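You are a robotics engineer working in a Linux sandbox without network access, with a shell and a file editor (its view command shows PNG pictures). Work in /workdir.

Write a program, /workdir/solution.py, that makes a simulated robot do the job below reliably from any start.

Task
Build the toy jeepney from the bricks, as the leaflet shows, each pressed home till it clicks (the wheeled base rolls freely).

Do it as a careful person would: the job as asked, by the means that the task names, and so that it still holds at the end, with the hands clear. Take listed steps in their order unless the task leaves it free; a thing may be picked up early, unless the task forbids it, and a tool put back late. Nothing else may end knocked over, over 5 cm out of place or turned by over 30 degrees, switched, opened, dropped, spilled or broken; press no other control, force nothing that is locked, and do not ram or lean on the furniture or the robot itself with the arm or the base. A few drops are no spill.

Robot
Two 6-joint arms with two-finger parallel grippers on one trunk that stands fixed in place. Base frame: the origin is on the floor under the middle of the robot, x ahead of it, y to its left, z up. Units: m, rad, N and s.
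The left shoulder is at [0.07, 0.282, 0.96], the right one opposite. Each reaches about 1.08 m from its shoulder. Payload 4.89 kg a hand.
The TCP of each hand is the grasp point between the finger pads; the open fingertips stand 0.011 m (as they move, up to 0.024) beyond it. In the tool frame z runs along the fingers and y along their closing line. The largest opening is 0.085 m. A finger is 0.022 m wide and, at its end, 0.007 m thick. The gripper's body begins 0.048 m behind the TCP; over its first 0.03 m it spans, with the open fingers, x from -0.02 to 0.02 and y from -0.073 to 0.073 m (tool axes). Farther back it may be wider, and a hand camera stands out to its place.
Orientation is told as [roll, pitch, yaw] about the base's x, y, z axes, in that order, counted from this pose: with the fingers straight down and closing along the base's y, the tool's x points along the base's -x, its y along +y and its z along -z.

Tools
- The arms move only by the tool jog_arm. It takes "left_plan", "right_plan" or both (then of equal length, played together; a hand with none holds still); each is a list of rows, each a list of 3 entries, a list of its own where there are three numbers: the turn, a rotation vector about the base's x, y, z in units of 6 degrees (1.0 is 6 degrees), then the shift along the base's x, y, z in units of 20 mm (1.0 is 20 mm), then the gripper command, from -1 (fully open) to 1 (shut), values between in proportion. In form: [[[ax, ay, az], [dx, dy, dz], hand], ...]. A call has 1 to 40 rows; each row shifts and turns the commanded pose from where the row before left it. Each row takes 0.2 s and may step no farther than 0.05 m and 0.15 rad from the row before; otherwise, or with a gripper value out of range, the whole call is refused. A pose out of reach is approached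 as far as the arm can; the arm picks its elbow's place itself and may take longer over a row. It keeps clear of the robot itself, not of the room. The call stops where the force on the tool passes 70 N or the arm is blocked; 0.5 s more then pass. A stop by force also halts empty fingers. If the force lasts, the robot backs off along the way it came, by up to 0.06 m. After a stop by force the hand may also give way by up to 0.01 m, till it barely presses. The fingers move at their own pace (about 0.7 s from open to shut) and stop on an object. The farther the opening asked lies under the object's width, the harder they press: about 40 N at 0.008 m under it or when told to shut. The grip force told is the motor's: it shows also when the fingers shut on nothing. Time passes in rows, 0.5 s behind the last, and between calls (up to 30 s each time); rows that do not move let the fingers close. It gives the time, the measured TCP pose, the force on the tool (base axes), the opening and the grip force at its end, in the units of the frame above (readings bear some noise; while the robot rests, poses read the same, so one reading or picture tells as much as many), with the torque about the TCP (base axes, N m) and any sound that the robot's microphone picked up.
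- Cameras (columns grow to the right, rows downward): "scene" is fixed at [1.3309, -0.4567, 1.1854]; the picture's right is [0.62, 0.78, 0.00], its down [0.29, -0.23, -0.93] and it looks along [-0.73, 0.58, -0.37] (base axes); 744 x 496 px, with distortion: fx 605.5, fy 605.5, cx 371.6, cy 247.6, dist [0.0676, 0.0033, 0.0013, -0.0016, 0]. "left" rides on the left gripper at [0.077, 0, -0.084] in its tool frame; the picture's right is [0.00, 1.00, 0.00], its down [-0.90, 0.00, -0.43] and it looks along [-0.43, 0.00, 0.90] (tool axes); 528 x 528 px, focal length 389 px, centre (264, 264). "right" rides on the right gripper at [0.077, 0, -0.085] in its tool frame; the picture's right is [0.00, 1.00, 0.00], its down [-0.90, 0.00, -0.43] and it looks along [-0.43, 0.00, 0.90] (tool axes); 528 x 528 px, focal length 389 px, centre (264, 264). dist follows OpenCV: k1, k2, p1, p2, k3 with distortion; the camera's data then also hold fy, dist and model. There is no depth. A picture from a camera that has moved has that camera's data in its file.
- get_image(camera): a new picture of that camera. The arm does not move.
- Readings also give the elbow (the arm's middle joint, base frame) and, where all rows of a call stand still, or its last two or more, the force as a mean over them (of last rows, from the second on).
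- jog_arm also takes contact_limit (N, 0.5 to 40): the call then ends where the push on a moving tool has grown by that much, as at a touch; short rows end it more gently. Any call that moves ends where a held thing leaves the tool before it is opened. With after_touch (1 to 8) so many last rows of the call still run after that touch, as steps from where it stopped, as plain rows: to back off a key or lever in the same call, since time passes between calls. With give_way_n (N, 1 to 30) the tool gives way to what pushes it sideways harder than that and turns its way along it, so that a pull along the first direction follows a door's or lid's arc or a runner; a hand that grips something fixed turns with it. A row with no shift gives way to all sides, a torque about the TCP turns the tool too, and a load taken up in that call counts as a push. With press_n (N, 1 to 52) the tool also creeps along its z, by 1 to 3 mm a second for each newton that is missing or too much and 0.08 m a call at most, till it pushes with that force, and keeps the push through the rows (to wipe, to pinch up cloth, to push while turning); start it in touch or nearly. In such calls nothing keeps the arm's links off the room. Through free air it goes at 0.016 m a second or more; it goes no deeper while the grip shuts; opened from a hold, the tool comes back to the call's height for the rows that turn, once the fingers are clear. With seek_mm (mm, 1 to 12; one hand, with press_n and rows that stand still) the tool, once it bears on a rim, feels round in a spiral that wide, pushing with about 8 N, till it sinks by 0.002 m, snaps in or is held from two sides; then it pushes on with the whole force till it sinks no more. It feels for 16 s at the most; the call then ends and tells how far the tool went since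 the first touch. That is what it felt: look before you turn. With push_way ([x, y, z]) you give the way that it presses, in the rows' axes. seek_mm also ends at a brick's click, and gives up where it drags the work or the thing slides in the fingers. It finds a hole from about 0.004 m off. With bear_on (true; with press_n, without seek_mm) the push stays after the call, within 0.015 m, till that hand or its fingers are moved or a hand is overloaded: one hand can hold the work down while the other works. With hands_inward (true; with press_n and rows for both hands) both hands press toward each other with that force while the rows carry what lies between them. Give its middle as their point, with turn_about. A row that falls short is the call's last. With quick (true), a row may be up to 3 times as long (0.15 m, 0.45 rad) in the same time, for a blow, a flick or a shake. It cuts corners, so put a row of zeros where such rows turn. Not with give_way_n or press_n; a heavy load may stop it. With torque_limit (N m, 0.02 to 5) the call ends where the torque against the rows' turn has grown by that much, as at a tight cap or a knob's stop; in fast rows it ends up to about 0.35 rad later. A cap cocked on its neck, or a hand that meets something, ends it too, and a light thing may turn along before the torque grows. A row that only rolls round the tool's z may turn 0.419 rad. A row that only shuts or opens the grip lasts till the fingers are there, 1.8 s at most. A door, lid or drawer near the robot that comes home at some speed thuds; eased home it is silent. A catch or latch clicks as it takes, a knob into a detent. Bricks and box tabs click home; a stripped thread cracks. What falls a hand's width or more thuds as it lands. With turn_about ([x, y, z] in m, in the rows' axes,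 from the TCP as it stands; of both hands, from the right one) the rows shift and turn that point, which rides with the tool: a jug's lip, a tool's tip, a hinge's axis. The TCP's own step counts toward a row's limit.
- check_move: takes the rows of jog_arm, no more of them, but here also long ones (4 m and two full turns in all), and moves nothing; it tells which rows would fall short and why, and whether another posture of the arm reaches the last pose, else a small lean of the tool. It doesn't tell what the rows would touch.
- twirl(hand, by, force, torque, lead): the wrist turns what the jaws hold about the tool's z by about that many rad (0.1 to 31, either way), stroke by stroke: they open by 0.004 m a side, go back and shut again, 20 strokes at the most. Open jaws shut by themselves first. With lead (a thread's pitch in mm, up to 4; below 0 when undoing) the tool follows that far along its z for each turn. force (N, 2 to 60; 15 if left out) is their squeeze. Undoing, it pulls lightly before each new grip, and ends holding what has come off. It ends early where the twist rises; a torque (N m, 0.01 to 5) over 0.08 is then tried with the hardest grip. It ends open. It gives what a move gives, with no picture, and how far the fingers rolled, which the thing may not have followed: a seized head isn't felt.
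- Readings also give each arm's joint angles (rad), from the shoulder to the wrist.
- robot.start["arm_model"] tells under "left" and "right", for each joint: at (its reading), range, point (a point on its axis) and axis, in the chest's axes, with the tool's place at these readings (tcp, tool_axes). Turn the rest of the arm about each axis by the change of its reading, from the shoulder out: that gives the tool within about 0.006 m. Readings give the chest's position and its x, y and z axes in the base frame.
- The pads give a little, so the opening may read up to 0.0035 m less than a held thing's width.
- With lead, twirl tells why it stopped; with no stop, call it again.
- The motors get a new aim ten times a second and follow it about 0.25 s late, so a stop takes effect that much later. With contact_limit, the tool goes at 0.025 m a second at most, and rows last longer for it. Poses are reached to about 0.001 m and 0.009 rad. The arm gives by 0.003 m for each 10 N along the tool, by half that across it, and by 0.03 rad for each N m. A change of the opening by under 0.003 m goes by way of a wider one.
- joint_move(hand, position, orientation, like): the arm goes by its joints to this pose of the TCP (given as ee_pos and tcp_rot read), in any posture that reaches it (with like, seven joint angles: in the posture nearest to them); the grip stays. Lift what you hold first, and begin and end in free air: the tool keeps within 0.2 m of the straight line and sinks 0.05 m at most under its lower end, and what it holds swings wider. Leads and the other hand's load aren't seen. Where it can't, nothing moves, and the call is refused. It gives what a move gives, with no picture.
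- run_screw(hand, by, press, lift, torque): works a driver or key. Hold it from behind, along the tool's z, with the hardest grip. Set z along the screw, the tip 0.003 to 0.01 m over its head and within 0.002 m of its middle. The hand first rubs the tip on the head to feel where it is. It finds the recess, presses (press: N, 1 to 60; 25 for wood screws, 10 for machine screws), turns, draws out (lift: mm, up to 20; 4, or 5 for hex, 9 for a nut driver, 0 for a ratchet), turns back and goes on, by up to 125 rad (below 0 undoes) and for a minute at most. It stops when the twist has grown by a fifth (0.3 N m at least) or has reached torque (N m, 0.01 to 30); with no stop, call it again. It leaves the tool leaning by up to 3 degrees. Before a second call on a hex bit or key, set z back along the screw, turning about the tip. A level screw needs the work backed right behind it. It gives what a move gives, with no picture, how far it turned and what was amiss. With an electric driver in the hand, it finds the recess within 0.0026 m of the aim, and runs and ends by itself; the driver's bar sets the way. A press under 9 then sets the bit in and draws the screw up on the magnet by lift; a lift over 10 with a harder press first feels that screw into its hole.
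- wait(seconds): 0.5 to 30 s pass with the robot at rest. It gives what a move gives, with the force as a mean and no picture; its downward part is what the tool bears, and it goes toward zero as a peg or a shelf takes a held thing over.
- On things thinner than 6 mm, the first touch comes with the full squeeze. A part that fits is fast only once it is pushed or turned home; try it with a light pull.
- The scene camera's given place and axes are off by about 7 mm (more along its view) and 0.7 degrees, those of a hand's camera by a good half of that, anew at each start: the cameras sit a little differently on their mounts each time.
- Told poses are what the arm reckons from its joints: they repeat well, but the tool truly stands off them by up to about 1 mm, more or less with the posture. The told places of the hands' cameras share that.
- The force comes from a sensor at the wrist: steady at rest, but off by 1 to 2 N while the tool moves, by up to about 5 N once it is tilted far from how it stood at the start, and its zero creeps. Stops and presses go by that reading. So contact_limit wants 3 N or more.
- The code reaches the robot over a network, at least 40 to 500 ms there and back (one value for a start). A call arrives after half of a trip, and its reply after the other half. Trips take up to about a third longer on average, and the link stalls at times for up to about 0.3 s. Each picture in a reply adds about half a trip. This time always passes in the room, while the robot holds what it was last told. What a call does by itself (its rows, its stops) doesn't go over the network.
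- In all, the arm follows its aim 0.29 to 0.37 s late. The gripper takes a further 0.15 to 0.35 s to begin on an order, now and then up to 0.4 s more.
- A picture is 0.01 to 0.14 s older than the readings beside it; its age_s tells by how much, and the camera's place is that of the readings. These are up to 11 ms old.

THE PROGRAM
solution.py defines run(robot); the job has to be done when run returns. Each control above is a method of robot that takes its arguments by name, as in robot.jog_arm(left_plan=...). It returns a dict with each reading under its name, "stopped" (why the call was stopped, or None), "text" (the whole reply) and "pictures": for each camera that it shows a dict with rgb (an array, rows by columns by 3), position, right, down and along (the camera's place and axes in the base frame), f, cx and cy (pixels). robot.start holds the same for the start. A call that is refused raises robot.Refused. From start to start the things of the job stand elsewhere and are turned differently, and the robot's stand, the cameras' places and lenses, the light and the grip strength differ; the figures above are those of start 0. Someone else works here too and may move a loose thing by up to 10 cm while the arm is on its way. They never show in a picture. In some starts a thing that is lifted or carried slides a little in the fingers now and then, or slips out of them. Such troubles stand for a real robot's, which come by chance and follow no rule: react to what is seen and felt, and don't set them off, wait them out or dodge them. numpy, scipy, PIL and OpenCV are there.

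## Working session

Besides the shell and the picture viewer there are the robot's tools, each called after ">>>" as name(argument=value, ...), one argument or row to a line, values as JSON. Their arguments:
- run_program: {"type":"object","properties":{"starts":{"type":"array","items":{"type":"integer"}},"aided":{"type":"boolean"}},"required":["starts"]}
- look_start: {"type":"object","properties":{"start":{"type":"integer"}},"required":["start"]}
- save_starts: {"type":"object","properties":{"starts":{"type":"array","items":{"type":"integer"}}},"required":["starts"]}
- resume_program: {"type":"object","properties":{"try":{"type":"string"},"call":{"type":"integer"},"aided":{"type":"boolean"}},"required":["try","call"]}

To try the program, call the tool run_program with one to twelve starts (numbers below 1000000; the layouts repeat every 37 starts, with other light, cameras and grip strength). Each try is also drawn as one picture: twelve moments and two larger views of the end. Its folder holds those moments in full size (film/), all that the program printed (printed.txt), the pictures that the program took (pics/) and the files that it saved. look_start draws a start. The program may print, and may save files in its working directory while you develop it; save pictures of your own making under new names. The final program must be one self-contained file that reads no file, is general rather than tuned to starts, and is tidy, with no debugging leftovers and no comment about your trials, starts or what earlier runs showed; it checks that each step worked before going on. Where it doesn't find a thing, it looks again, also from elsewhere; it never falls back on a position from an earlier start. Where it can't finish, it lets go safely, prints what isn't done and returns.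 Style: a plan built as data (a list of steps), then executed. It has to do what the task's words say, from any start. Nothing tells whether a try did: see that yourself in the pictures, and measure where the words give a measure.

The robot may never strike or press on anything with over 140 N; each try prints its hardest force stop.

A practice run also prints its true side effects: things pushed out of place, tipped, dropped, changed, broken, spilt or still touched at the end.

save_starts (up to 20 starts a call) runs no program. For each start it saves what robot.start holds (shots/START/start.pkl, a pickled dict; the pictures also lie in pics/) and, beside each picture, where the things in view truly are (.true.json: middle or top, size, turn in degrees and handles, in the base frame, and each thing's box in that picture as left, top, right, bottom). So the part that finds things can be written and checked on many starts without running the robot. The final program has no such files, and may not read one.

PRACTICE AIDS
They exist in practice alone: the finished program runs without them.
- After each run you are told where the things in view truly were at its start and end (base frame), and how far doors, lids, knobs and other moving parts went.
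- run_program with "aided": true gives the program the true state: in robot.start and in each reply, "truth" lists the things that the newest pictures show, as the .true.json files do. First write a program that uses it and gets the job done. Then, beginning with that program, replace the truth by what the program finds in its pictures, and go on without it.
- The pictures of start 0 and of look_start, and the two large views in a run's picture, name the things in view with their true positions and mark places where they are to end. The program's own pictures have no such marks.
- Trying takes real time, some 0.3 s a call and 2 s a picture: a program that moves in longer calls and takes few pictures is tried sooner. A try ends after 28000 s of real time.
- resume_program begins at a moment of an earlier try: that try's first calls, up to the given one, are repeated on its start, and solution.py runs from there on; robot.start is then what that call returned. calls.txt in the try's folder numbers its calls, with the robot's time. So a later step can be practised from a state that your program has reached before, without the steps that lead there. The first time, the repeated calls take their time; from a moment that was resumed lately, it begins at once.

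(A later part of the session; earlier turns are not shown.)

View /tmp/z.png

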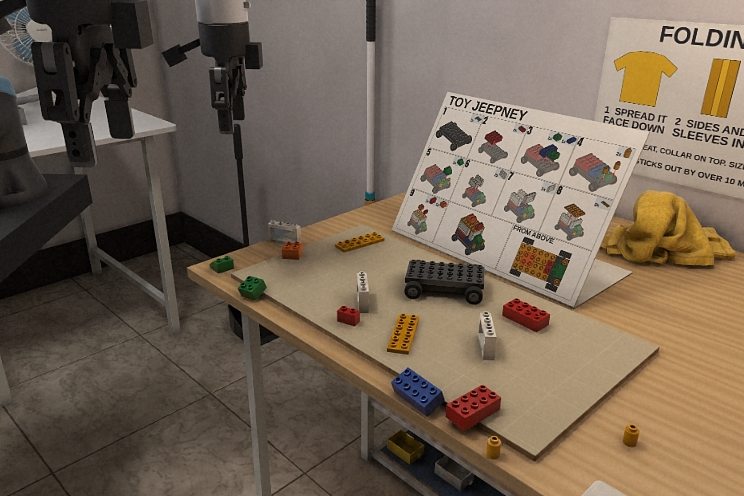

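```bash
cd /workdir && ls && wc -l src/* && cat build.sh && cat src/50_space.py
```

```text
brief.sh
build.sh
cal.pkl
dev.py
dev_collect.py
dev_drift.py
dev_e1.py
dev_e2.py
dev_e3.py
dev_hooks.py
dev_survey.py
ed.py
lib0.py
lib1.py
mats.pkl
o1.txt
o2.txt
pics
px.npy
runs
seat.sh
shots
solution.py
src
start0
t1.py
t10.py
t11.py
t12.py
t13.py
t14.py
t15.py
t16.py
t17.py
t18.py
t19.py
t2.py
t20.py
t21.py
t22.py
t23.py
t24.py
t25.py
t26.py
t27.py
t28.py
t29.py
t3.py
t30.py
t31.py
t32.py
t4.py
t5.py
t6.py
t7.py
t8.py
t9.py
tools_sheet.py
truthlib.py
viz
  118 src/00_head.py
  196 src/10_shapes.py
   33 src/18_colour.py
   97 src/20_view.py
  164 src/25_fit.py
   68 src/30_room.py
  103 src/40_arm.py
   94 src/45_hand.py
  119 src/50_space.py
  196 src/55_find.py
   93 src/60_plan.py
  239 src/65_grasp.py
  175 src/70_scout.py
  323 src/80_build.py
   16 src/90_run.py
 2034 total
#!/bin/bash
# ./build.sh dev [extra.py] | final
cd /workdir
if [ "$1" = final ]; then cat src/*.py | grep -v ' #D$' > solution.py; else cat src/*.py dev_hooks.py $2 > solution.py; fi
python3 -c "import ast;ast.parse(open('solution.py').read())" && wc -l solution.py
# ---------------------------------------------------------------- free space

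CAMERA_ON_TOOL = np.array([[0, -0.903, -0.430, 0.077], [1, 0, 0, 0], [0, -0.430, 0.903, -0.0835], [0, 0, 0, 1]])


class Room:
    """What the hands have to keep clear of: table, mat, leaflet, the drawers nearby and the bodies on the table."""

    def __init__(self, mat, leaflet):
        self.mat, self.leaflet = mat, leaflet
        self.mat_box = (mat @ pose((0, 0, MAT_SIZE[2] / 2)), MAT_SIZE / 2)
        self.leaflet_box = (leaflet @ LEAFLET_FACE @ pose((0, LEAFLET_LENGTH / 2 - 0.05, -0.1)),
                            np.array([LEAFLET_WIDTH / 2, LEAFLET_LENGTH / 2 + 0.05, 0.1]))
        self.leaflet_corners = apply(leaflet @ LEAFLET_FACE, corners_of(
            (-LEAFLET_WIDTH / 2 - 0.01, -0.008, -0.005), (LEAFLET_WIDTH / 2 + 0.01, LEAFLET_LENGTH + 0.01, 0.005)))
        self.drawers_box = (mat @ pose((0.72, -0.57, 0)), np.array([0.3, 0.3, 0.5]))
        self.bodies = []
        self.barred = []

    @contextlib.contextmanager
    def supposing(self, gone, added=()):
        """Lets the room be without some of its bodies, and with others, for a while."""
        bodies = self.bodies
        self.bodies = [body for body in bodies if body not in gone] + list(added)
        try:
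            yield
        finally:
            self.bodies = bodies

    def mat_margin(self, points):
        """How far inside the mat's outline the points lie."""
        return (MAT_SIZE[:2] / 2 - np.abs(apply(inverse(self.mat), points)[..., :2])).min(axis=-1)

    def ground(self, point):
        return MAT_Z if self.mat_margin(point) > 0 else TABLE_Z

    def floors(self, point):
        """The planes that a part at this point may rest on; at the mat's edge it may lean outward."""
        floors = [pose((*point[:2], self.ground(point)))]
        if abs(self.mat_margin(point)) < 0.022:
            inward = unit(np.array([self.mat_margin(point + 0.001 * axis) - self.mat_margin(point) for axis in np.eye(3)]))
            floors.append(pose((*point[:2], (MAT_Z + TABLE_Z) / 2), 0.3 * np.cross(inward, Z_AXIS)))
        return floors

    def misfit(self, body):
        """How far the body floats over the ground or is sunk into it."""
        corners = apply(body.pose, body.shape.corners)
        least, most = ((corners[:, 2] - np.where(self.mat_margin(corners) > edge, MAT_Z, TABLE_Z)).min()
                       for edge in (-0.005, 0.005))
        return max(least, -most, 0)

    def may_hold_part(self, point):
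        """Whether the point lies near the mat and not in or behind the leaflet."""
        return self.mat_margin(point) > -0.16 and box_distance(point, *self.leaflet_box) > 0.004

    def ground_gap(self, points):
        return min(points[:, 2].min() - TABLE_Z, box_distance(points, *self.mat_box).min())

    def body_gap(self, points, ignore=()):
        gap, low, high = 1.0, points.min(axis=0) - 0.03, points.max(axis=0) + 0.03
        for body in self.bodies:
            radius = np.linalg.norm(body.shape.size) / 2 + 0.01
            if body not in ignore and np.all((body.middle > low - radius) & (body.middle < high + radius)):
                near = points[np.linalg.norm(points - body.middle, axis=1) < radius + 0.03]
                if len(near):
                    gap = min(gap, *(box_distance(near, *box).min() for box in body.boxes))
        return min(gap, 0.03)

    def arm_fits(self, hand, T, margin=0.0):
        """Whether the arm reaches T with its links and the gripper's body in the clear."""
        reached, _, _, balls = hand.arm.solve(T)
        centres, radii = balls[:, :3], balls[:, 3] + margin
        if not reached or (centres[:, 2] - radii).min() < MAT_Z + 0.008:
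            return False
        if any(who is hand and np.less(separation(T, other), (0.03, 0.1)).all() for who, other in self.barred):
            return False
        low, housing = (centres[:, 2] - radii).min(), apply(T, BODY_POINTS)
        boxes = [box for body in self.bodies if 2 * body.middle[2] - TABLE_Z + 0.02 > low for box in body.boxes]
        if any((box_distance(centres, *box) - radii).min() < 0.008
               for box in [self.leaflet_box, self.drawers_box, *hand.arm.robot_boxes, *boxes]):
            return False
        return min(self.gap(housing), box_distance(housing, *hand.arm.robot_boxes[0]).min()) > 0.005 + margin

    def gap(self, points):
        """The least distance of the points from anything."""
        return min(self.ground_gap(points), self.body_gap(points),
                   *(box_distance(points, *box).min() - 0.005 for box in (self.leaflet_box, self.drawers_box)))

    def passable(self, hand, poses, points, gap=0.012):
        return all(self.arm_fits(hand, T) and self.gap(apply(T, points)) > gap for T in poses)

    def route(self, hand, start, goal, points, step=0.04):
        """Poses from start to goal that keep the arm and these points of the tool clear, or None."""
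        refuge = apply(self.leaflet, (0, -0.2, 0))
        for height, retreat in ((0, 0), (0.80, 0), (0.83, 0), (0.86, 0), (0.89, 0), (0.92, 0), (0.92, 0.3), (1.0, 0.6), (1.1, 0.6)):
            stops = [start]
            for T in (start, goal) if height else ():
                home = hand.arm.origin + 0.6 * unit(refuge - hand.arm.origin)
                shift = retreat * (home - T[:3, 3]) * [1, 1, 0] + max(height - T[2, 3], 0) * Z_AXIS
                if np.linalg.norm(shift) > 0.005:
                    stops.append(shifted(T, shift))
            legs = list(itertools.pairwise(stops + [goal]))
            least = min(0.012, *(self.gap(apply(T, points)) - 0.001 for T in (start, goal)))
            if all(self.passable(hand, hand.arm.path(a, b, 0.015, 0.15), points, least) for a, b in legs):
                return [T for a, b in legs for T in hand.arm.path(a, b, step) + [b] * (b is not goal)]
        return None

    def viewpoints(self, hand, target, distance, opening=MAX_OPENING):
        """Tool poses from which the hand's camera looks at the target, as (pose, direction of sight)."""
        fingers = finger_points(opening)
        outward = np.arctan2(*(target - hand.arm.origin)[1::-1])
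        for lean, turn in itertools.product((0.4, 0.7, 0.95), np.arange(-2.4, 2.5, 0.6)):
            T = hand_down((0, 0, 0), outward + turn) @ pose(rotvec=(0, 0.33 - lean, 0))
            sight = T[:3, :3] @ unit(CAMERA_ON_TOOL[:3, :3] @ [0, -0.11, 1])
            T[:3, 3] = target - distance * sight - T[:3, :3] @ CAMERA_ON_TOOL[:3, 3]
            if self.passable(hand, [T], fingers, 0.02):
                yield T, sight
```

```bash
cd /workdir && cat src/00_head.py src/10_shapes.py src/18_colour.py src/20_view.py
```

```text
"""Builds the toy jeepney from the loose bricks, in the order of the leaflet.

The hand cameras find every part by fitting a model of its edges to the
pictures.  Each part is gripped, measured again in the hand, set on its studs
and pressed until it clicks.  All lengths are in metres, all poses are 4x4
matrices in the robot's base frame.
"""
import collections
import contextlib
import functools
import itertools
from dataclasses import dataclass, field

import cv2
import numpy as np
from scipy import ndimage
from scipy.spatial import ConvexHull
from scipy.spatial.transform import Rotation

TABLE_Z = 0.720
MAT_SIZE = np.array([0.62, 0.32, 0.009])
MAT_Z = TABLE_Z + MAT_SIZE[2]
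PITCH = 0.016
BRICK_H = 0.0192
PLATE_H = 0.0064
STUD_H = 0.004
DECK_H = 0.032
X_AXIS, Y_AXIS, Z_AXIS = np.eye(3)


class Trouble(Exception):
    """A step did not work out as it was planned."""


# ---------------------------------------------------------------- geometry

def unit(v):
    return v / np.maximum(np.linalg.norm(v, axis=-1, keepdims=True), 1e-12)


def pose(position=(0, 0, 0), rotvec=(0, 0, 0)):
    T = np.eye(4)
    T[:3, :3] = Rotation.from_rotvec(rotvec).as_matrix()
    T[:3, 3] = position
    return T


def flat(x, y, z=0.0, yaw=0.0):
    return pose((x, y, z), (0, 0, yaw))


def inverse(T):
    out = np.eye(4)
    out[:3, :3] = T[:3, :3].T
    out[:3, 3] = -T[:3, :3].T @ T[:3, 3]
    return out


def apply(T, points):
    return np.asarray(points) @ T[:3, :3].T + T[:3, 3]


def shifted(T, shift):
    out = T.copy()
    out[:3, 3] += shift
    return out


def turned(T, rotvec):
    """T turned about its own origin, by a rotation given in the outer frame."""
    out = T.copy()
    out[:3, :3] = Rotation.from_rotvec(rotvec).as_matrix() @ T[:3, :3]
    return out


def rotvec_of(R):
    return Rotation.from_matrix(R[:3, :3]).as_rotvec()


def turn_between(a, b):
    """The shortest rotation vector that takes direction a to direction b."""
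    axis = np.cross(a, b)
    return unit(axis) * np.arctan2(np.linalg.norm(axis), np.dot(a, b))


def separation(a, b):
    """The distance and the angle between two poses."""
    return np.linalg.norm(a[:3, 3] - b[:3, 3]), np.linalg.norm(rotvec_of(a @ inverse(b)))


def wrap(angle):
    return (angle + np.pi) % (2 * np.pi) - np.pi


def yaw_of(T):
    return np.arctan2(T[1, 0], T[0, 0])


def tilt_of(T):
    return np.arccos(np.clip(T[2, 2], -1, 1))


def lean_of(T):
    """The rotation vector that makes the steepest of T's axes upright."""
    up = T[:3, np.abs(T[2, :3]).argmax()]
    return turn_between(up * np.sign(up[2]), Z_AXIS)


def levelled(T):
    return turned(T, lean_of(T))


def box_distance(points, T, half):
    """Signed distance of points from the box with middle T and these half sizes."""
    q = np.abs((points - T[:3, 3]) @ T[:3, :3]) - half
    return np.linalg.norm(np.maximum(q, 0), axis=-1) + np.minimum(q.max(axis=-1), 0)


# ---------------------------------------------------------------- shapes of the parts

STUD_R, STUD_HOLE_R = 0.0046, 0.00285
PLAY, BEVEL = 0.0005, 0.0001


def corners_of(low, high):
    return np.array(list(itertools.product(*zip(low, high))), float)


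def hull_of(points):
    return points[ConvexHull(points).vertices]


def circle(centre, axis, radius, count):
    """Points on a circle and the directions in which it runs there."""
    u = unit(np.cross(axis, X_AXIS if abs(axis[0]) < 0.9 else Y_AXIS))
    v = np.cross(axis, u)
    angle = (np.arange(count)[:, None] + 0.5) * 2 * np.pi / count
    return centre + radius * (np.cos(angle) * u + np.sin(angle) * v), np.cos(angle) * v - np.sin(angle) * u


class Shape:
    """A rigid thing as convex solids and points on its edges; the origin is under its middle."""

    def __init__(self, name="", colour="", size=(0, 0, 0), turns=2):
        self.name, self.colour, self.size, self.turns = name, colour, np.array(size, float), turns
        self.hulls, self.cylinders, self.boxes = [], [], []
        self.members = [(self, np.eye(4))]
        self.planes = np.zeros((0, 10, 4))
        self.points, self.tangents, self.fine = np.zeros((0, 3)), np.zeros((0, 3)), np.zeros(0, bool)

    def add_edge(self, points, tangents, fine=False):
        self.points = np.vstack([self.points, points])
        self.tangents = np.vstack([self.tangents, np.broadcast_to(tangents, points.shape)])
        self.fine = np.append(self.fine, np.broadcast_to(fine, len(points)))

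    def add_line(self, a, b, fine=False):
        a, b = np.array(a), np.array(b)
        count = max(2, int(np.linalg.norm(b - a) / 0.002))
        self.add_edge(a + (np.arange(count)[:, None] + 0.5) / count * (b - a), unit(b - a), fine)

    def add_loop(self, corners, fine=False):
        for a, b in zip(corners, np.roll(corners, -1, axis=0)):
            self.add_line(a, b, fine)

    def add_solid(self, corners, hiding_corners=None):
        faces = np.unique(ConvexHull(corners if hiding_corners is None else hiding_corners).equations.round(7), axis=0)
        self.planes = np.vstack([self.planes, faces[np.arange(10) % len(faces)][None]])
        self.hulls.append(corners)

    def add_prism(self, profile, half_width):
        """A convex outline of (x, z) corners, drawn out along y."""
        corners = np.array([(x, y, z) for y in (-half_width, half_width) for x, z in profile])
        ends = np.split(corners - BEVEL * np.sign(corners - corners.mean(axis=0)), 2)
        for end in ends:
            self.add_loop(end)
        for a, b in zip(*ends):
            self.add_line(a, b)
        self.add_solid(corners)

    def add_box(self, half_x, half_y, bottom, top):
        self.add_prism([(-half_x, bottom), (half_x, bottom), (half_x, top), (-half_x, top)], half_y)

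    def add_cylinder(self, a, b, radius, fine=False):
        a, b = np.array(a), np.array(b)
        axis = unit(b - a)
        for end in (a, b):
            self.add_edge(*circle(end, axis, radius, max(12, int(radius / 0.0003))), fine)
        self.add_solid(*(np.vstack([circle(end, axis, radius, n)[0] for end in (a, b)]) for n in (20, 8)))
        if not fine:
            self.cylinders.append((a, b, radius))

    def add_studs(self, columns, rows, z, shift=0.0):
        for i, j in itertools.product(range(columns), range(rows)):
            foot = np.array([(i - (columns - 1) / 2) * PITCH + shift, (j - (rows - 1) / 2) * PITCH, z])
            self.add_cylinder(foot, foot + STUD_H * Z_AXIS, STUD_R, fine=True)
            self.add_edge(*circle(foot + STUD_H * Z_AXIS, Z_AXIS, STUD_HOLE_R, 10), fine=True)
        if columns * rows > 4:
            self.hulls[-columns * rows:] = [hull_of(np.vstack(self.hulls[-columns * rows:]))]
        half = np.array([columns - 1, rows - 1]) * PITCH / 2 + STUD_R
        self.add_bulk((shift - half[0], -half[1], z), (shift + half[0], half[1], z + STUD_H))

    def add_bulk(self, low, high):
        """A box that the hands have to keep clear of."""
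        self.boxes.append((pose(np.add(low, high) / 2), np.subtract(high, low) / 2))

    def add_shape(self, other, T):
        self.add_edge(apply(T, other.points), other.tangents @ T[:3, :3].T, other.fine)
        self.hulls += [apply(T, corners) for corners in other.hulls]
        self.planes = np.vstack([self.planes, other.planes @ inverse(T)])
        self.cylinders += [(apply(T, a), apply(T, b), radius) for a, b, radius in other.cylinders]
        self.boxes += [(T @ middle, half) for middle, half in other.boxes]

    def edges_from(self, eye):
        """All edge points, with the sides of the cylinders as they are seen from eye."""
        points, tangents, fine = [self.points], [self.tangents], [self.fine]
        for a, b, radius in self.cylinders:
            axis = unit(b - a)
            toward = eye - a - axis * ((eye - a) @ axis)
            lean = min(radius / max(np.linalg.norm(toward), 1e-6), 1)
            for side in (1, -1):
                out = lean * unit(toward) + side * np.sqrt(1 - lean ** 2) * np.cross(axis, unit(toward))
                points.append(a + radius * out + np.linspace(0.1, 0.9, 9)[:, None] * (b - a))
                tangents.append(np.tile(axis, (9, 1)))
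                fine.append(np.zeros(9, bool))
        return np.vstack(points), np.vstack(tangents), np.concatenate(fine)

    @property
    def middle(self):
        return np.array([0, 0, self.size[2] / 2])

    def corners(self):
        return hull_of(np.vstack(self.hulls))


def blank(name, colour, columns, rows, height, turns):
    shape = Shape(name, colour, (columns * PITCH - PLAY, rows * PITCH - PLAY, height), turns)
    shape.add_bulk((*-shape.size[:2] / 2, 0), (*shape.size[:2] / 2, height))
    return shape


def brick(name, colour, columns, rows, height=BRICK_H):
    shape = blank(name, colour, columns, rows, height, 4 if columns == rows else 2)
    shape.add_box(*shape.size[:2] / 2, 0, height)
    shape.add_studs(columns, rows, height)
    return shape


def round_brick():
    shape = blank("yellow round brick", "yellow", 1, 1, BRICK_H, 12)
    shape.add_cylinder((0, 0, 0), (0, 0, BRICK_H), 0.0076)
    shape.add_studs(1, 1, BRICK_H)
    return shape


def sloped_brick():
    shape = blank("green sloped brick", "green", 2, 2, BRICK_H, 1)
    half = shape.size[0] / 2
    shape.add_prism([(-half, 0), (half, 0), (half, 0.0066), (0, BRICK_H), (-half, BRICK_H)], half)
    shape.add_studs(1, 2, BRICK_H, shift=-PITCH / 2)
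    return shape


def window_frame():
    shape = brick("white window frame", "white", 4, 1, 2 * BRICK_H)
    x, low, high = 0.027, 0.006, 0.032
    for y in (-shape.size[1] / 2, shape.size[1] / 2):
        shape.add_loop([(-x, y, low), (x, y, low), (x, y, high), (-x, y, high)], fine=True)
    return shape


def wheeled_base():
    shape = Shape("wheeled base", "dark", (8 * PITCH - PLAY, 4 * PITCH - PLAY, DECK_H))
    shape.add_box(*shape.size[:2] / 2, 0.0224, DECK_H)
    shape.add_bulk((-0.064, -0.032, 0.006), (0.064, 0.032, DECK_H))
    shape.add_studs(8, 4, DECK_H)
    for x, side in itertools.product((-0.049, 0.049), (-1, 1)):
        shape.add_cylinder((x, side * 0.034, 0.014), (x, side * 0.046, 0.014), 0.014)
        shape.add_bulk((x - 0.014, side * 0.04 - 0.006, 0), (x + 0.014, side * 0.04 + 0.006, 0.028))
    return shape


BASE = wheeled_base()
WHEELS = corners_of((-0.049, -0.046, 0), (0.049, 0.046, 0))
RED_LONG = brick("red two-by-four brick", "red", 4, 2)
BLUE_LONG = brick("blue two-by-four brick", "blue", 4, 2)
GREEN_SQUARE = brick("green two-by-two brick", "green", 2, 2)
ORANGE_SQUARE = brick("orange two-by-two brick", "orange", 2, 2)
RED_SHORT = brick("red one-by-two brick", "red", 2, 1)
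PLATE = brick("yellow two-by-six plate", "yellow", 6, 2, PLATE_H)
ROUND, SLOPE, WINDOW = round_brick(), sloped_brick(), window_frame()
SHAPES = [RED_LONG, RED_SHORT, BLUE_LONG, GREEN_SQUARE, SLOPE, ORANGE_SQUARE, PLATE, ROUND, BASE, WINDOW]


@dataclass(eq=False)
class Body:
    """A shape at the place where it is believed to be."""
    shape: Shape
    pose: np.ndarray
    score: float = 0.0

    @property
    def middle(self):
        return apply(self.pose, self.shape.middle)

    @property
    def members(self):
        return [Body(shape, self.pose @ T) for shape, T in self.shape.members]

    @property
    def boxes(self):
        return [(self.pose @ middle, half) for middle, half in self.shape.boxes]


# ---------------------------------------------------------------- colours

# Where each colour lies in the plane of (log red/green, log blue/green), the mat being at (0, 0).
# Shade leaves these ratios alone; gloss draws them toward grey along the given line.
COLOUR_LINES = {
    "ground": [(0.0, 0.0), (0.09, -0.09), (0.12, -0.19)],
    "grey": [(-0.06, 0.10), (-0.11, 0.21)],
    "red": [(0.35, 0.08), (1.0, 0.02), (2.5, -0.05)],
    "orange": [(0.33, -0.11), (0.50, -0.33), (0.62, -0.80), (0.70, -2.5)],
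    "yellow": [(0.17, -0.33), (0.24, -0.70), (0.28, -2.5)],
    "green": [(-0.30, -0.04), (-0.70, -0.33), (-2.5, -0.80)],
    "blue": [(-0.12, 0.42), (-0.30, 0.68), (-0.80, 0.92), (-2.5, 1.1)],
}
# How well a grey pixel's lightness (log, against the mat) suits white and dark plastic.
GREY_LIGHTNESS = {"white": ((-0.9, -0.6, -0.2, 0.05), (-1, 0.25, 0.35, 1)),
                  "dark": ((-0.6, -0.3, 0.1, 0.3), (1, 0.6, 0.3, -1))}
COLOUR_STEP, COLOUR_RANGE = 0.01, 2.5


def colour_tables():
    """For each colour, a table from 1 (clearly this colour) to -1 (clearly another)."""
    cells, distance = round(2 * COLOUR_RANGE / COLOUR_STEP), {}
    for name, line in COLOUR_LINES.items():
        image = np.ones((cells, cells), np.uint8)
        cv2.polylines(image, [np.round(np.add(line, COLOUR_RANGE) / COLOUR_STEP).astype(np.int32)], False, 0)
        distance[name] = ndimage.distance_transform_edt(image).astype(np.float32) * COLOUR_STEP
    return {name: np.clip((np.min([d for other, d in distance.items() if other != name], axis=0) - own) / 0.07, -1, 1)
            for name, own in distance.items()}


COLOUR_TABLES = colour_tables()


# ---------------------------------------------------------------- pictures

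def camera_pose(picture):
    return np.vstack([np.column_stack([picture[key] for key in ("right", "down", "along", "position")]), [0, 0, 0, 1]])


class View:
    """One picture of a hand's camera, with the place it was taken from."""

    def __init__(self, hand, picture):
        self.hand, self.opening, self.tool = hand, hand.width, hand.pose
        self.told = self.tool @ hand.told_mount
        self.focal = picture["f"]
        self.middle = np.array([picture["cx"], picture["cy"]]) - 0.5
        self.smooth = cv2.GaussianBlur(picture["rgb"].astype(np.float32), (0, 0), 0.7)
        self.log = np.log(self.smooth + 6)
        self.maps = {}

    @property
    def camera(self):
        return self.told @ self.hand.mount

    def project(self, points):
        local = apply(inverse(self.camera), points)
        return local[..., :2] / np.maximum(local[..., 2:], 1e-3) * self.focal + self.middle

    def ray(self, pixel):
        return self.camera[:3, :3] @ np.append((np.asarray(pixel) - self.middle) / self.focal, 1)

    def on_plane(self, pixel, z):
        eye, ray = self.camera[:3, 3], self.ray(pixel)
        return eye + ray * (z - eye[2]) / min(ray[2], -1e-3)

    def shows(self, body, margin=20):
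        return np.abs(self.project(body.middle) - self.middle).max() < self.middle[0] + margin

    def is_close(self, body):
        return np.linalg.norm(body.middle - self.camera[:3, 3]) < 0.27

    def may_hide(self, other, body):
        sight = [b.middle - self.camera[:3, 3] for b in (other, body)]
        spread = sum((np.linalg.norm(b.shape.size) / 2 + 0.01) / np.linalg.norm(s) for b, s in zip((other, body), sight))
        return other is not body and np.linalg.norm(unit(sight[0]) - unit(sight[1])) < spread

    def outline(self, corner_sets):
        """Mask of the pixels covered by convex bodies, each given by its corners."""
        mask = np.zeros(self.log.shape[:2], np.uint8)
        for corners in corner_sets:
            pixels = np.clip(self.project(corners), -4000, 4000)
            cv2.fillConvexPoly(mask, cv2.convexHull(np.round(pixels * 8).astype(np.int32)), 1, shift=3)
        return mask

    @property
    def free(self):
        """Mask of the pixels that the hand's own fingers leave free."""
        key = ("free", self.hand.mount.tobytes())
        if key not in self.maps:
            margin = self.hand.doubt
            boxes = finger_boxes(self.opening) + [((-0.015, -0.075, -0.08), (0.015, 0.075, -0.050))]
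            corners = [apply(self.tool, box_surface(np.subtract(low, margin), np.add(high, margin), 1))
                       for low, high in boxes]
            self.maps[key] = 1 - self.outline(corners)
        return self.maps[key]

    def between_fingers(self, points):
        """Which points lie between the fingers, and so in front of their pads in the picture."""
        local = apply(inverse(self.tool), points)
        return (np.abs(local[:, 1]) < self.opening / 2 + 0.0015) & (local[:, 2] < tip_length(self.opening) + 0.018)

    def colour(self, name):
        """How clearly each pixel is of the named colour, or of one of several, from 1 to -1."""
        if " " in name:
            return np.max([self.colour(one) for one in name.split()], axis=0)
        if name not in self.maps:
            relative = self.log - self.hand.mat_colour
            if name in COLOUR_TABLES:
                cells = (relative[..., ::2] - relative[..., 1:2] + COLOUR_RANGE) / COLOUR_STEP
                image = cv2.remap(COLOUR_TABLES[name], cells.astype(np.float32), None, cv2.INTER_LINEAR,
                                  borderMode=cv2.BORDER_REPLICATE)
                if name != "grey":
                    stud_gap = np.ones((int(0.005 * self.focal / max(self.told[2, 3] - MAT_Z, 0.12)) * 2 + 1,) * 2)
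                    image = np.maximum(image, cv2.morphologyEx(image, cv2.MORPH_CLOSE, stud_gap).clip(None, 0.2))
                self.maps[name] = image
            else:
                likely = np.interp(relative.mean(axis=2), *GREY_LIGHTNESS[name])
                self.maps[name] = np.minimum(self.colour("grey"), likely).astype(np.float32)
        return self.maps[name]

    def lookup(self, image, pixels):
        """The values of an image at the nearest pixels, and which of these can be seen."""
        u, v = np.moveaxis(np.round(pixels).astype(int), -1, 0)
        rows, columns = image.shape[:2]
        inside = (u >= 0) & (u < columns) & (v >= 0) & (v < rows)
        u, v = np.clip(u, 0, columns - 1), np.clip(v, 0, rows - 1)
        return image[v, u], inside & (self.free[v, u] > 0)
```

```bash
cd /workdir && cat src/25_fit.py src/30_room.py src/40_arm.py
```

```text
# ---------------------------------------------------------------- fitting shapes to pictures

MOUNT_SPREADS = np.array([0.005, 0.005, 0.005, 0.01, 0.01, 0.01])


def hidden_by(planes, points, eye):
    """Which points have one of the convex solids between them and eye."""
    hidden = np.zeros(len(points), bool)
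    at_eye = planes[..., :3] @ eye + planes[..., 3] + 0.0002
    for faces, far in zip(planes, at_eye):
        near = points @ faces[:, :3].T + faces[:, 3] + 0.0002
        crossing = near / np.where(near == far, 1e-12, near - far)
        enter = np.where(near > 0, np.where(far < 0, crossing, 2), 0).max(axis=1)
        leave = np.where((near <= 0) & (far > 0), crossing, 1).min(axis=1)
        hidden |= enter < leave
    return hidden


class Sighting:
    """The edge points of a body that one view shows, and where the picture has them."""

    def __init__(self, body, view, hiders=(), fine=True):
        self.body, self.view = body, view
        eye = apply(inverse(body.pose), view.camera[:3, 3])
        points, tangents, is_fine = body.shape.edges_from(eye)
        self.scale = view.focal / np.linalg.norm(eye - body.shape.middle)
        world = apply(body.pose, points)
        pixels = view.project(world)
        keep = view.lookup(view.free, pixels)[1] | view.between_fingers(world)
        keep &= (pixels.min(axis=1) > 3) & (pixels.max(axis=1) < len(view.free) - 4)
        if not fine:
            keep &= ~is_fine
        keep[keep] = ~hidden_by(body.shape.planes, points[keep], eye)
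        for other in hiders:
            if keep.any() and view.may_hide(other, body):
                local = inverse(other.pose)
                keep[keep] = ~hidden_by(other.shape.planes, apply(local, world[keep]),
                                        apply(local, view.camera[:3, 3]))
        self.points, self.tangents, self.fine = points[keep], tangents[keep], is_fine[keep]

    def place(self):
        world = apply(self.body.pose, self.points)
        self.pixels = self.view.project(world)
        along = unit(self.view.project(world + 1e-4 * self.tangents @ self.body.pose[:3, :3].T) - self.pixels)
        self.normals = np.c_[along[:, 1], -along[:, 0]]

    def keep(self, which):
        self.points, self.tangents, self.fine = self.points[which], self.tangents[which], self.fine[which]
        self.place()

    def profile(self, image, offsets):
        """The image across each edge point, averaged a little along the edge."""
        along = np.c_[-self.normals[:, 1], self.normals[:, 0]]
        where = self.pixels[:, None] + offsets[:, None] * self.normals[:, None]
        return sum(cv2.remap(image, (where + k * along[:, None]).astype(np.float32), None, cv2.INTER_LINEAR,
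                             borderMode=cv2.BORDER_REPLICATE) for k in (-1, 0, 1)) / 3

    def pick(self, response, offsets, reach):
        """Takes the best peak of each row as the place of that edge point."""
        peak = np.zeros_like(response, bool)
        peak[:, 1:-1] = (response[:, 1:-1] >= response[:, :-2]) & (response[:, 1:-1] > response[:, 2:])
        merit = peak * response * np.exp(-0.5 * (offsets / reach) ** 2)
        best, row = np.clip(merit.argmax(axis=1), 1, len(offsets) - 2), np.arange(len(response))
        left, top, right = (response[row, best + k] for k in (-1, 0, 1))
        shift = np.clip(0.5 * (left - right) / np.minimum(left - 2 * top + right, -1e-9), -1, 1)
        self.offsets = offsets[best] + shift * (offsets[1] - offsets[0])
        self.targets = self.pixels + self.offsets[:, None] * self.normals
        self.weights = np.where(merit.max(axis=1) > 0, np.clip(top, 0, 1), 0)

    def match_outline(self, reach):
        """Matches the body's outline with the border of its colour."""
        self.place()
        if len(self.points):
            mask = self.view.outline([apply(self.body.pose, corners) for corners in self.body.shape.hulls])
            before, after = self.profile(mask.astype(np.float32), np.array([-2.0, 2.0])).T
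            on_outline = np.abs(before - after) > 0.6
            self.keep(on_outline)
            self.normals *= np.sign(before - after)[on_outline, None]
        if not len(self.points):
            return False
        width = int(np.clip(0.003 * self.scale, 3, 8))
        offsets = np.arange(-round(1.5 * reach) - width, round(1.5 * reach) + width + 1.0)
        colour = self.profile(self.view.colour(self.body.shape.colour), offsets)
        step = ndimage.correlate1d(colour, np.r_[np.ones(width), 0, -np.ones(width)] / (2 * width), axis=1)
        self.pick(step[:, width:-width], offsets[width:-width], reach)
        return True

    def match_edges(self, reach):
        """Matches each edge point with the nearest strong change of colour."""
        self.place()
        if not len(self.points):
            return False
        offsets = np.arange(-np.ceil(2 * reach) - 1, np.ceil(2 * reach) + 1.1, 0.5)
        colours = self.profile(self.view.smooth, offsets)
        change = np.linalg.norm(colours[:, 2:] - colours[:, :-2], axis=2)
        contrast = change / (0.12 * np.linalg.norm(colours, axis=2).mean(axis=1, keepdims=True) + 6)
        self.pick(contrast, offsets[1:-1], reach)
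        return True

    def equations(self, tolerance):
        """Weighted misfits in pixels, and their slopes for a move of the body and of the camera."""
        camera, world = self.view.camera, apply(self.body.pose, self.points)
        local = apply(inverse(camera), world)
        misfit = np.sum((self.targets - self.view.project(world)) * self.normals, axis=1)
        slope = np.c_[self.normals, -np.sum(self.normals * local[:, :2], axis=1) / local[:, 2]]
        slope *= self.view.focal / local[:, 2:]
        outer = slope @ camera[:3, :3].T
        weight = np.sqrt(self.weights / (1 + (misfit / tolerance) ** 2) ** 2)[:, None] / (3 * tolerance)
        return (weight[:, 0] * misfit, weight * np.c_[outer, np.cross(world - self.body.middle, outer)],
                -weight * np.c_[slope, np.cross(local, slope)])


@dataclass
class Belief:
    """What is known of a body's pose beforehand: spreads of shift and turn along the axes of frame."""
    pose: np.ndarray
    spreads: tuple
    frame: np.ndarray = field(default_factory=lambda: np.eye(4))

    def equations(self, body):
        axes = np.kron(np.eye(2), self.frame[:3, :3].T) / np.array(self.spreads)[:, None]
        gap = np.r_[apply(self.pose, body.shape.middle) - body.middle, rotvec_of(self.pose @ inverse(body.pose))]
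        return axes @ gap, axes


def nudge(body, twist):
    middle = body.middle
    body.pose = turned(body.pose, twist[3:])
    body.pose = shifted(body.pose, middle + twist[:3] - body.middle)


def fit(beliefs, views, stages, hiders=(), hands=()):
    """Moves bodies, and the camera mounts of hands, till the bodies lie on the pictures.

    beliefs maps each body to its Belief; a stage is ("outline" or "edges", reach in metres).
    """
    slot = {thing: np.arange(6) + 6 * k for k, thing in enumerate([*beliefs, *hands])}
    for how, reach in stages:
        sightings = []
        for body, view in itertools.product(beliefs, views):
            if view.shows(body):
                seen = Sighting(body, view, hiders, fine=how == "edges" and view.is_close(body))
                pixels = max(reach * seen.scale, 1.0)
                if seen.match_outline(pixels) if how == "outline" else seen.match_edges(pixels):
                    sightings.append((seen, pixels))
        for share in (0.8, 0.5, 0.35):
            terms = [(slot[body], *belief.equations(body)) for body, belief in beliefs.items()]
            terms += [(slot[hand], -np.r_[hand.mount[:3, 3], rotvec_of(hand.mount)] / MOUNT_SPREADS,
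                       np.diag(1 / MOUNT_SPREADS)) for hand in hands]
            for seen, pixels in sightings:
                misfit, by_body, by_mount = seen.equations(share * pixels)
                if seen.view.hand in hands:
                    terms.append((np.r_[slot[seen.body], slot[seen.view.hand]], misfit, np.c_[by_body, by_mount]))
                else:
                    terms.append((slot[seen.body], misfit, by_body))
            stiffness, pull = np.zeros((6 * len(slot),) * 2), np.zeros(6 * len(slot))
            for where, misfit, slopes in terms:
                stiffness[np.ix_(where, where)] += slopes.T @ slopes
                pull[where] += slopes.T @ misfit
            step = np.linalg.solve(stiffness, pull)
            for body in beliefs:
                nudge(body, step[slot[body]])
            for hand in hands:
                hand.mount = hand.mount @ pose(*step[slot[hand]].reshape(2, 3))
# ---------------------------------------------------------------- mat and leaflet

LEAFLET_WIDTH, LEAFLET_LENGTH, LEAFLET_LEAN = 0.42, 0.305, np.radians(30)
LEAFLET_FACE = pose(rotvec=(np.pi / 2 - LEAFLET_LEAN, 0, 0))


def rectangle_rim(half_x, half_y, inset, count=14):
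    """Points along a rectangle's four sides, set in from them by inset."""
    t = np.linspace(-0.9, 0.9, count)
    one, zero = np.ones(count), np.zeros(count)
    sides = [np.c_[t * half_x, s * (half_y - inset) * one, zero] for s in (1, -1)]
    return np.vstack(sides + [np.c_[s * (half_x - inset) * one, t * half_y, zero] for s in (1, -1)])


def best_outline(views, feature, rim, centre, spans, steps):
    """The (x, y, yaw) near centre where feature is higher just inside the rim than just outside."""
    centre, spans, steps = (np.array(a, float) for a in (centre, spans, steps))
    images = [feature(view) for view in views]
    for _ in range(3):
        axes = [c + np.arange(-span, span + 1e-9, step) for c, span, step in zip(centre, spans, steps)]
        shifts = np.stack(np.meshgrid(axes[0], axes[1], [0.0]), -1).reshape(-1, 1, 3)
        best = (-np.inf, None)
        for yaw in axes[2]:
            inner, outer = (apply(flat(0, 0, TABLE_Z, yaw), rim(s * max(0.7 * steps[0], 0.003))) + shifts
                            for s in (1, -1))
            total, count = 0, 0
            for view, image in zip(views, images):
                (a, seen_a), (b, seen_b) = (view.lookup(image, view.project(p)) for p in (inner, outer))
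                total = total + np.clip(a - b, -0.3, 1) * (seen_a & seen_b)
                count = count + (seen_a & seen_b)
            scores = (total / (count + 0.5)).mean(axis=1)
            if scores.max() > best[0]:
                best = (scores.max(), np.append(shifts[scores.argmax(), 0, :2], yaw))
        centre, spans, steps = best[1], 1.5 * steps, steps / 2.5
    return best[0], flat(centre[0], centre[1], TABLE_Z, centre[2])


def find_mat(views):
    """The beige mat is less red than the wood all round it."""
    def rim(inset):
        return rectangle_rim(*MAT_SIZE[:2] / 2, inset) + [0, 0, MAT_SIZE[2]]

    def paleness(view):
        return cv2.blur(view.log[..., 1] - view.log[..., 0], (3, 3)) / 0.12

    return best_outline(views, paleness, rim, (0.70, 0.05, 0), (0.24, 0.32, np.pi / 2), (0.016, 0.016, 0.06))


def colour_of_mat(views, mat):
    grid = np.stack(np.meshgrid(np.linspace(-0.29, 0.29, 40), np.linspace(-0.14, 0.14, 20), [MAT_SIZE[2]]), -1)
    samples = [view.lookup(view.log, view.project(apply(mat, grid))) for view in views]
    return np.median(np.vstack([colours[seen] for colours, seen in samples]), axis=0)


def find_leaflet(views, mat):
    """The leaflet leans back from one long side of the mat; its pose is that of its lower edge."""
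    def rim(inset):
        points = rectangle_rim(LEAFLET_WIDTH / 2, LEAFLET_LENGTH / 2, inset)
        return apply(LEAFLET_FACE, points + [0, LEAFLET_LENGTH / 2, 0])

    def whiteness(view):
        return cv2.blur(view.log[..., 2] - view.log[..., 0], (3, 3)) / 0.35

    sides = [mat @ flat(0, 0, 0, turn) @ flat(0, MAT_SIZE[1] / 2 + 0.03) for turn in (0, np.pi)]
    return max((best_outline(views, whiteness, rim, (*T[:2, 3], yaw_of(T)), (0.14, 0.14, 0.15), (0.014, 0.014, 0.05))
                for T in sides), key=lambda found: found[0])


# ---------------------------------------------------------------- arms

DOWN = pose(rotvec=(0, np.pi, 0))
UPPER_ARM, FOREARM, WRIST_SIDE, WRIST_LINK, HAND_LENGTH = 0.425, 0.392, 0.134, 0.100, 0.242
MAX_OPENING = 0.085
MAX_STRETCH, MAX_ROLL = 0.811, 3.03
# The crossbeam, the mast and the parked left arm, as (middle, half sizes).
ROBOT_BOXES = (((0.05, 0, 0.77), (0.11, 0.52, 0.035)), ((0.02, 0, 1.2), (0.04, 0.04, 0.5)),
               ((0.01, 0.38, 1.15), (0.15, 0.18, 0.35)), ((0.28, 0.47, 1.42), (0.17, 0.12, 0.18)))


def hand_down(position, yaw=0.0):
    return flat(*position, yaw) @ DOWN


def tip_length(opening):
    """How far the fingertips stand beyond the TCP: they swing forward as they close."""
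    return np.sqrt(0.0575 ** 2 - (opening / 2 - 0.0055) ** 2) - 0.033


def finger_boxes(opening):
    """The fingers as boxes (low corner, high corner) in the tool frame."""
    tip, boxes = tip_length(opening), []
    for width, thick, near, far in ((0.011, 0.007, 0.0, 0.007), (0.011, 0.0135, 0.006, 0.038),
                                    (0.015, 0.030, 0.038, 0.058)):
        for side in (1, -1):
            y = sorted((side * opening / 2, side * (opening / 2 + thick)))
            boxes.append(((-width, y[0], tip - far), (width, y[1], tip - near)))
    return boxes


BODY_BOXES = [((-0.020, -0.073, -0.093), (0.020, 0.073, -0.046)),
              ((-0.058, -0.038, -0.130), (0.040, 0.038, -0.082)),
              ((0.040, -0.020, -0.122), (0.103, 0.020, -0.080))]


def box_surface(low, high, spacing):
    axes = [np.linspace(a, b, int(np.ceil((b - a) / spacing)) + 1) for a, b in zip(low, high)]
    grid = np.stack(np.meshgrid(*axes), -1).reshape(-1, 3)
    return grid[(np.isclose(grid, low) | np.isclose(grid, high)).any(axis=1)]


BODY_POINTS = np.vstack([box_surface(*box, 0.02) for box in BODY_BOXES])


@functools.lru_cache(256)
def finger_points(opening):
    return np.vstack([box_surface(*box, spacing) for box, spacing in
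                      zip(finger_boxes(opening), (0.004, 0.004, 0.007, 0.007, 0.011, 0.011))])


class Kinematics:
    """Closed-form posture of one arm (elbow up) for a pose of its tool."""

    def __init__(self, start, side):
        self.sign = 1 if side == "left" else -1
        self.origin = np.add(start["chest position"], start["arm_model"][side]["point"][0])
        self.robot_boxes = [(pose(np.multiply(middle, (1, -self.sign, 1))), np.array(half))
                            for middle, half in ROBOT_BOXES]

    def solve(self, T):
        """Whether T is reached, the arm's stretch, the wrist's roll, and balls round the links."""
        z = T[:3, 2]
        wrist = T[:3, 3] - HAND_LENGTH * z - self.origin
        radius = max(np.hypot(*wrist[:2]), WRIST_SIDE + 1e-6)
        heading = np.arctan2(wrist[1], wrist[0]) + self.sign * np.arcsin(WRIST_SIDE / radius)
        out = np.array([np.cos(heading), np.sin(heading), 0])
        across = np.array([-out[1], out[0], 0])
        link = unit(np.cross(z, across))
        knuckle = wrist - WRIST_LINK * link
        reach, height = knuckle @ out, knuckle[2]
        stretch = np.hypot(reach, height)
        roll = np.arctan2(link @ T[:3, 1], -link @ T[:3, 0])
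        reached = 0.30 < stretch < MAX_STRETCH and abs(z @ across) < 0.9 and abs(roll) < MAX_ROLL
        lift = np.arccos(np.clip((UPPER_ARM ** 2 + stretch ** 2 - FOREARM ** 2)
                                 / (2 * UPPER_ARM * stretch), -1, 1)) + np.arctan2(height, reach)
        elbow = UPPER_ARM * (np.cos(lift) * out + [0, 0, np.sin(lift)])
        forearm_end = reach * out + [0, 0, height]
        links = ((elbow, forearm_end, 0.055), (forearm_end, knuckle, 0.065), (knuckle, wrist, 0.062),
                 (wrist, wrist + 0.12 * z, 0.046))
        balls = np.array([[*(self.origin + a + t * (b - a)), r]
                          for a, b, r in links for t in np.linspace(0.2, 1, 5)])
        return reached, stretch, roll, balls

    def path(self, a, b, step=0.04, turn=0.13):
        """Poses on the straight line from a to b; the wrist rolls the way its range allows."""
        roll_a, roll_b = self.solve(a)[2], self.solve(b)[2]
        swing = turn_between(a[:3, 2], b[:3, 2])
        count = max(1, int(np.ceil(np.linalg.norm(b[:3, 3] - a[:3, 3]) / step)))
        while True:
            poses = [a]
            for t in np.arange(1, count) / count:
                T = shifted(turned(a, t * swing), t * (b[:3, 3] - a[:3, 3]))
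                roll = wrap(roll_a + t * (roll_b - roll_a) - self.solve(T)[2])
                poses.append(T @ pose(rotvec=(0, 0, roll)))
            poses.append(b)
            widest = max(np.linalg.norm(rotvec_of(q @ p.T)) for p, q in itertools.pairwise(
                T[:3, :3] for T in poses))
            if widest <= turn or count > 200:
                return poses[1:]
            count = max(count + 1, int(count * widest / turn))
```

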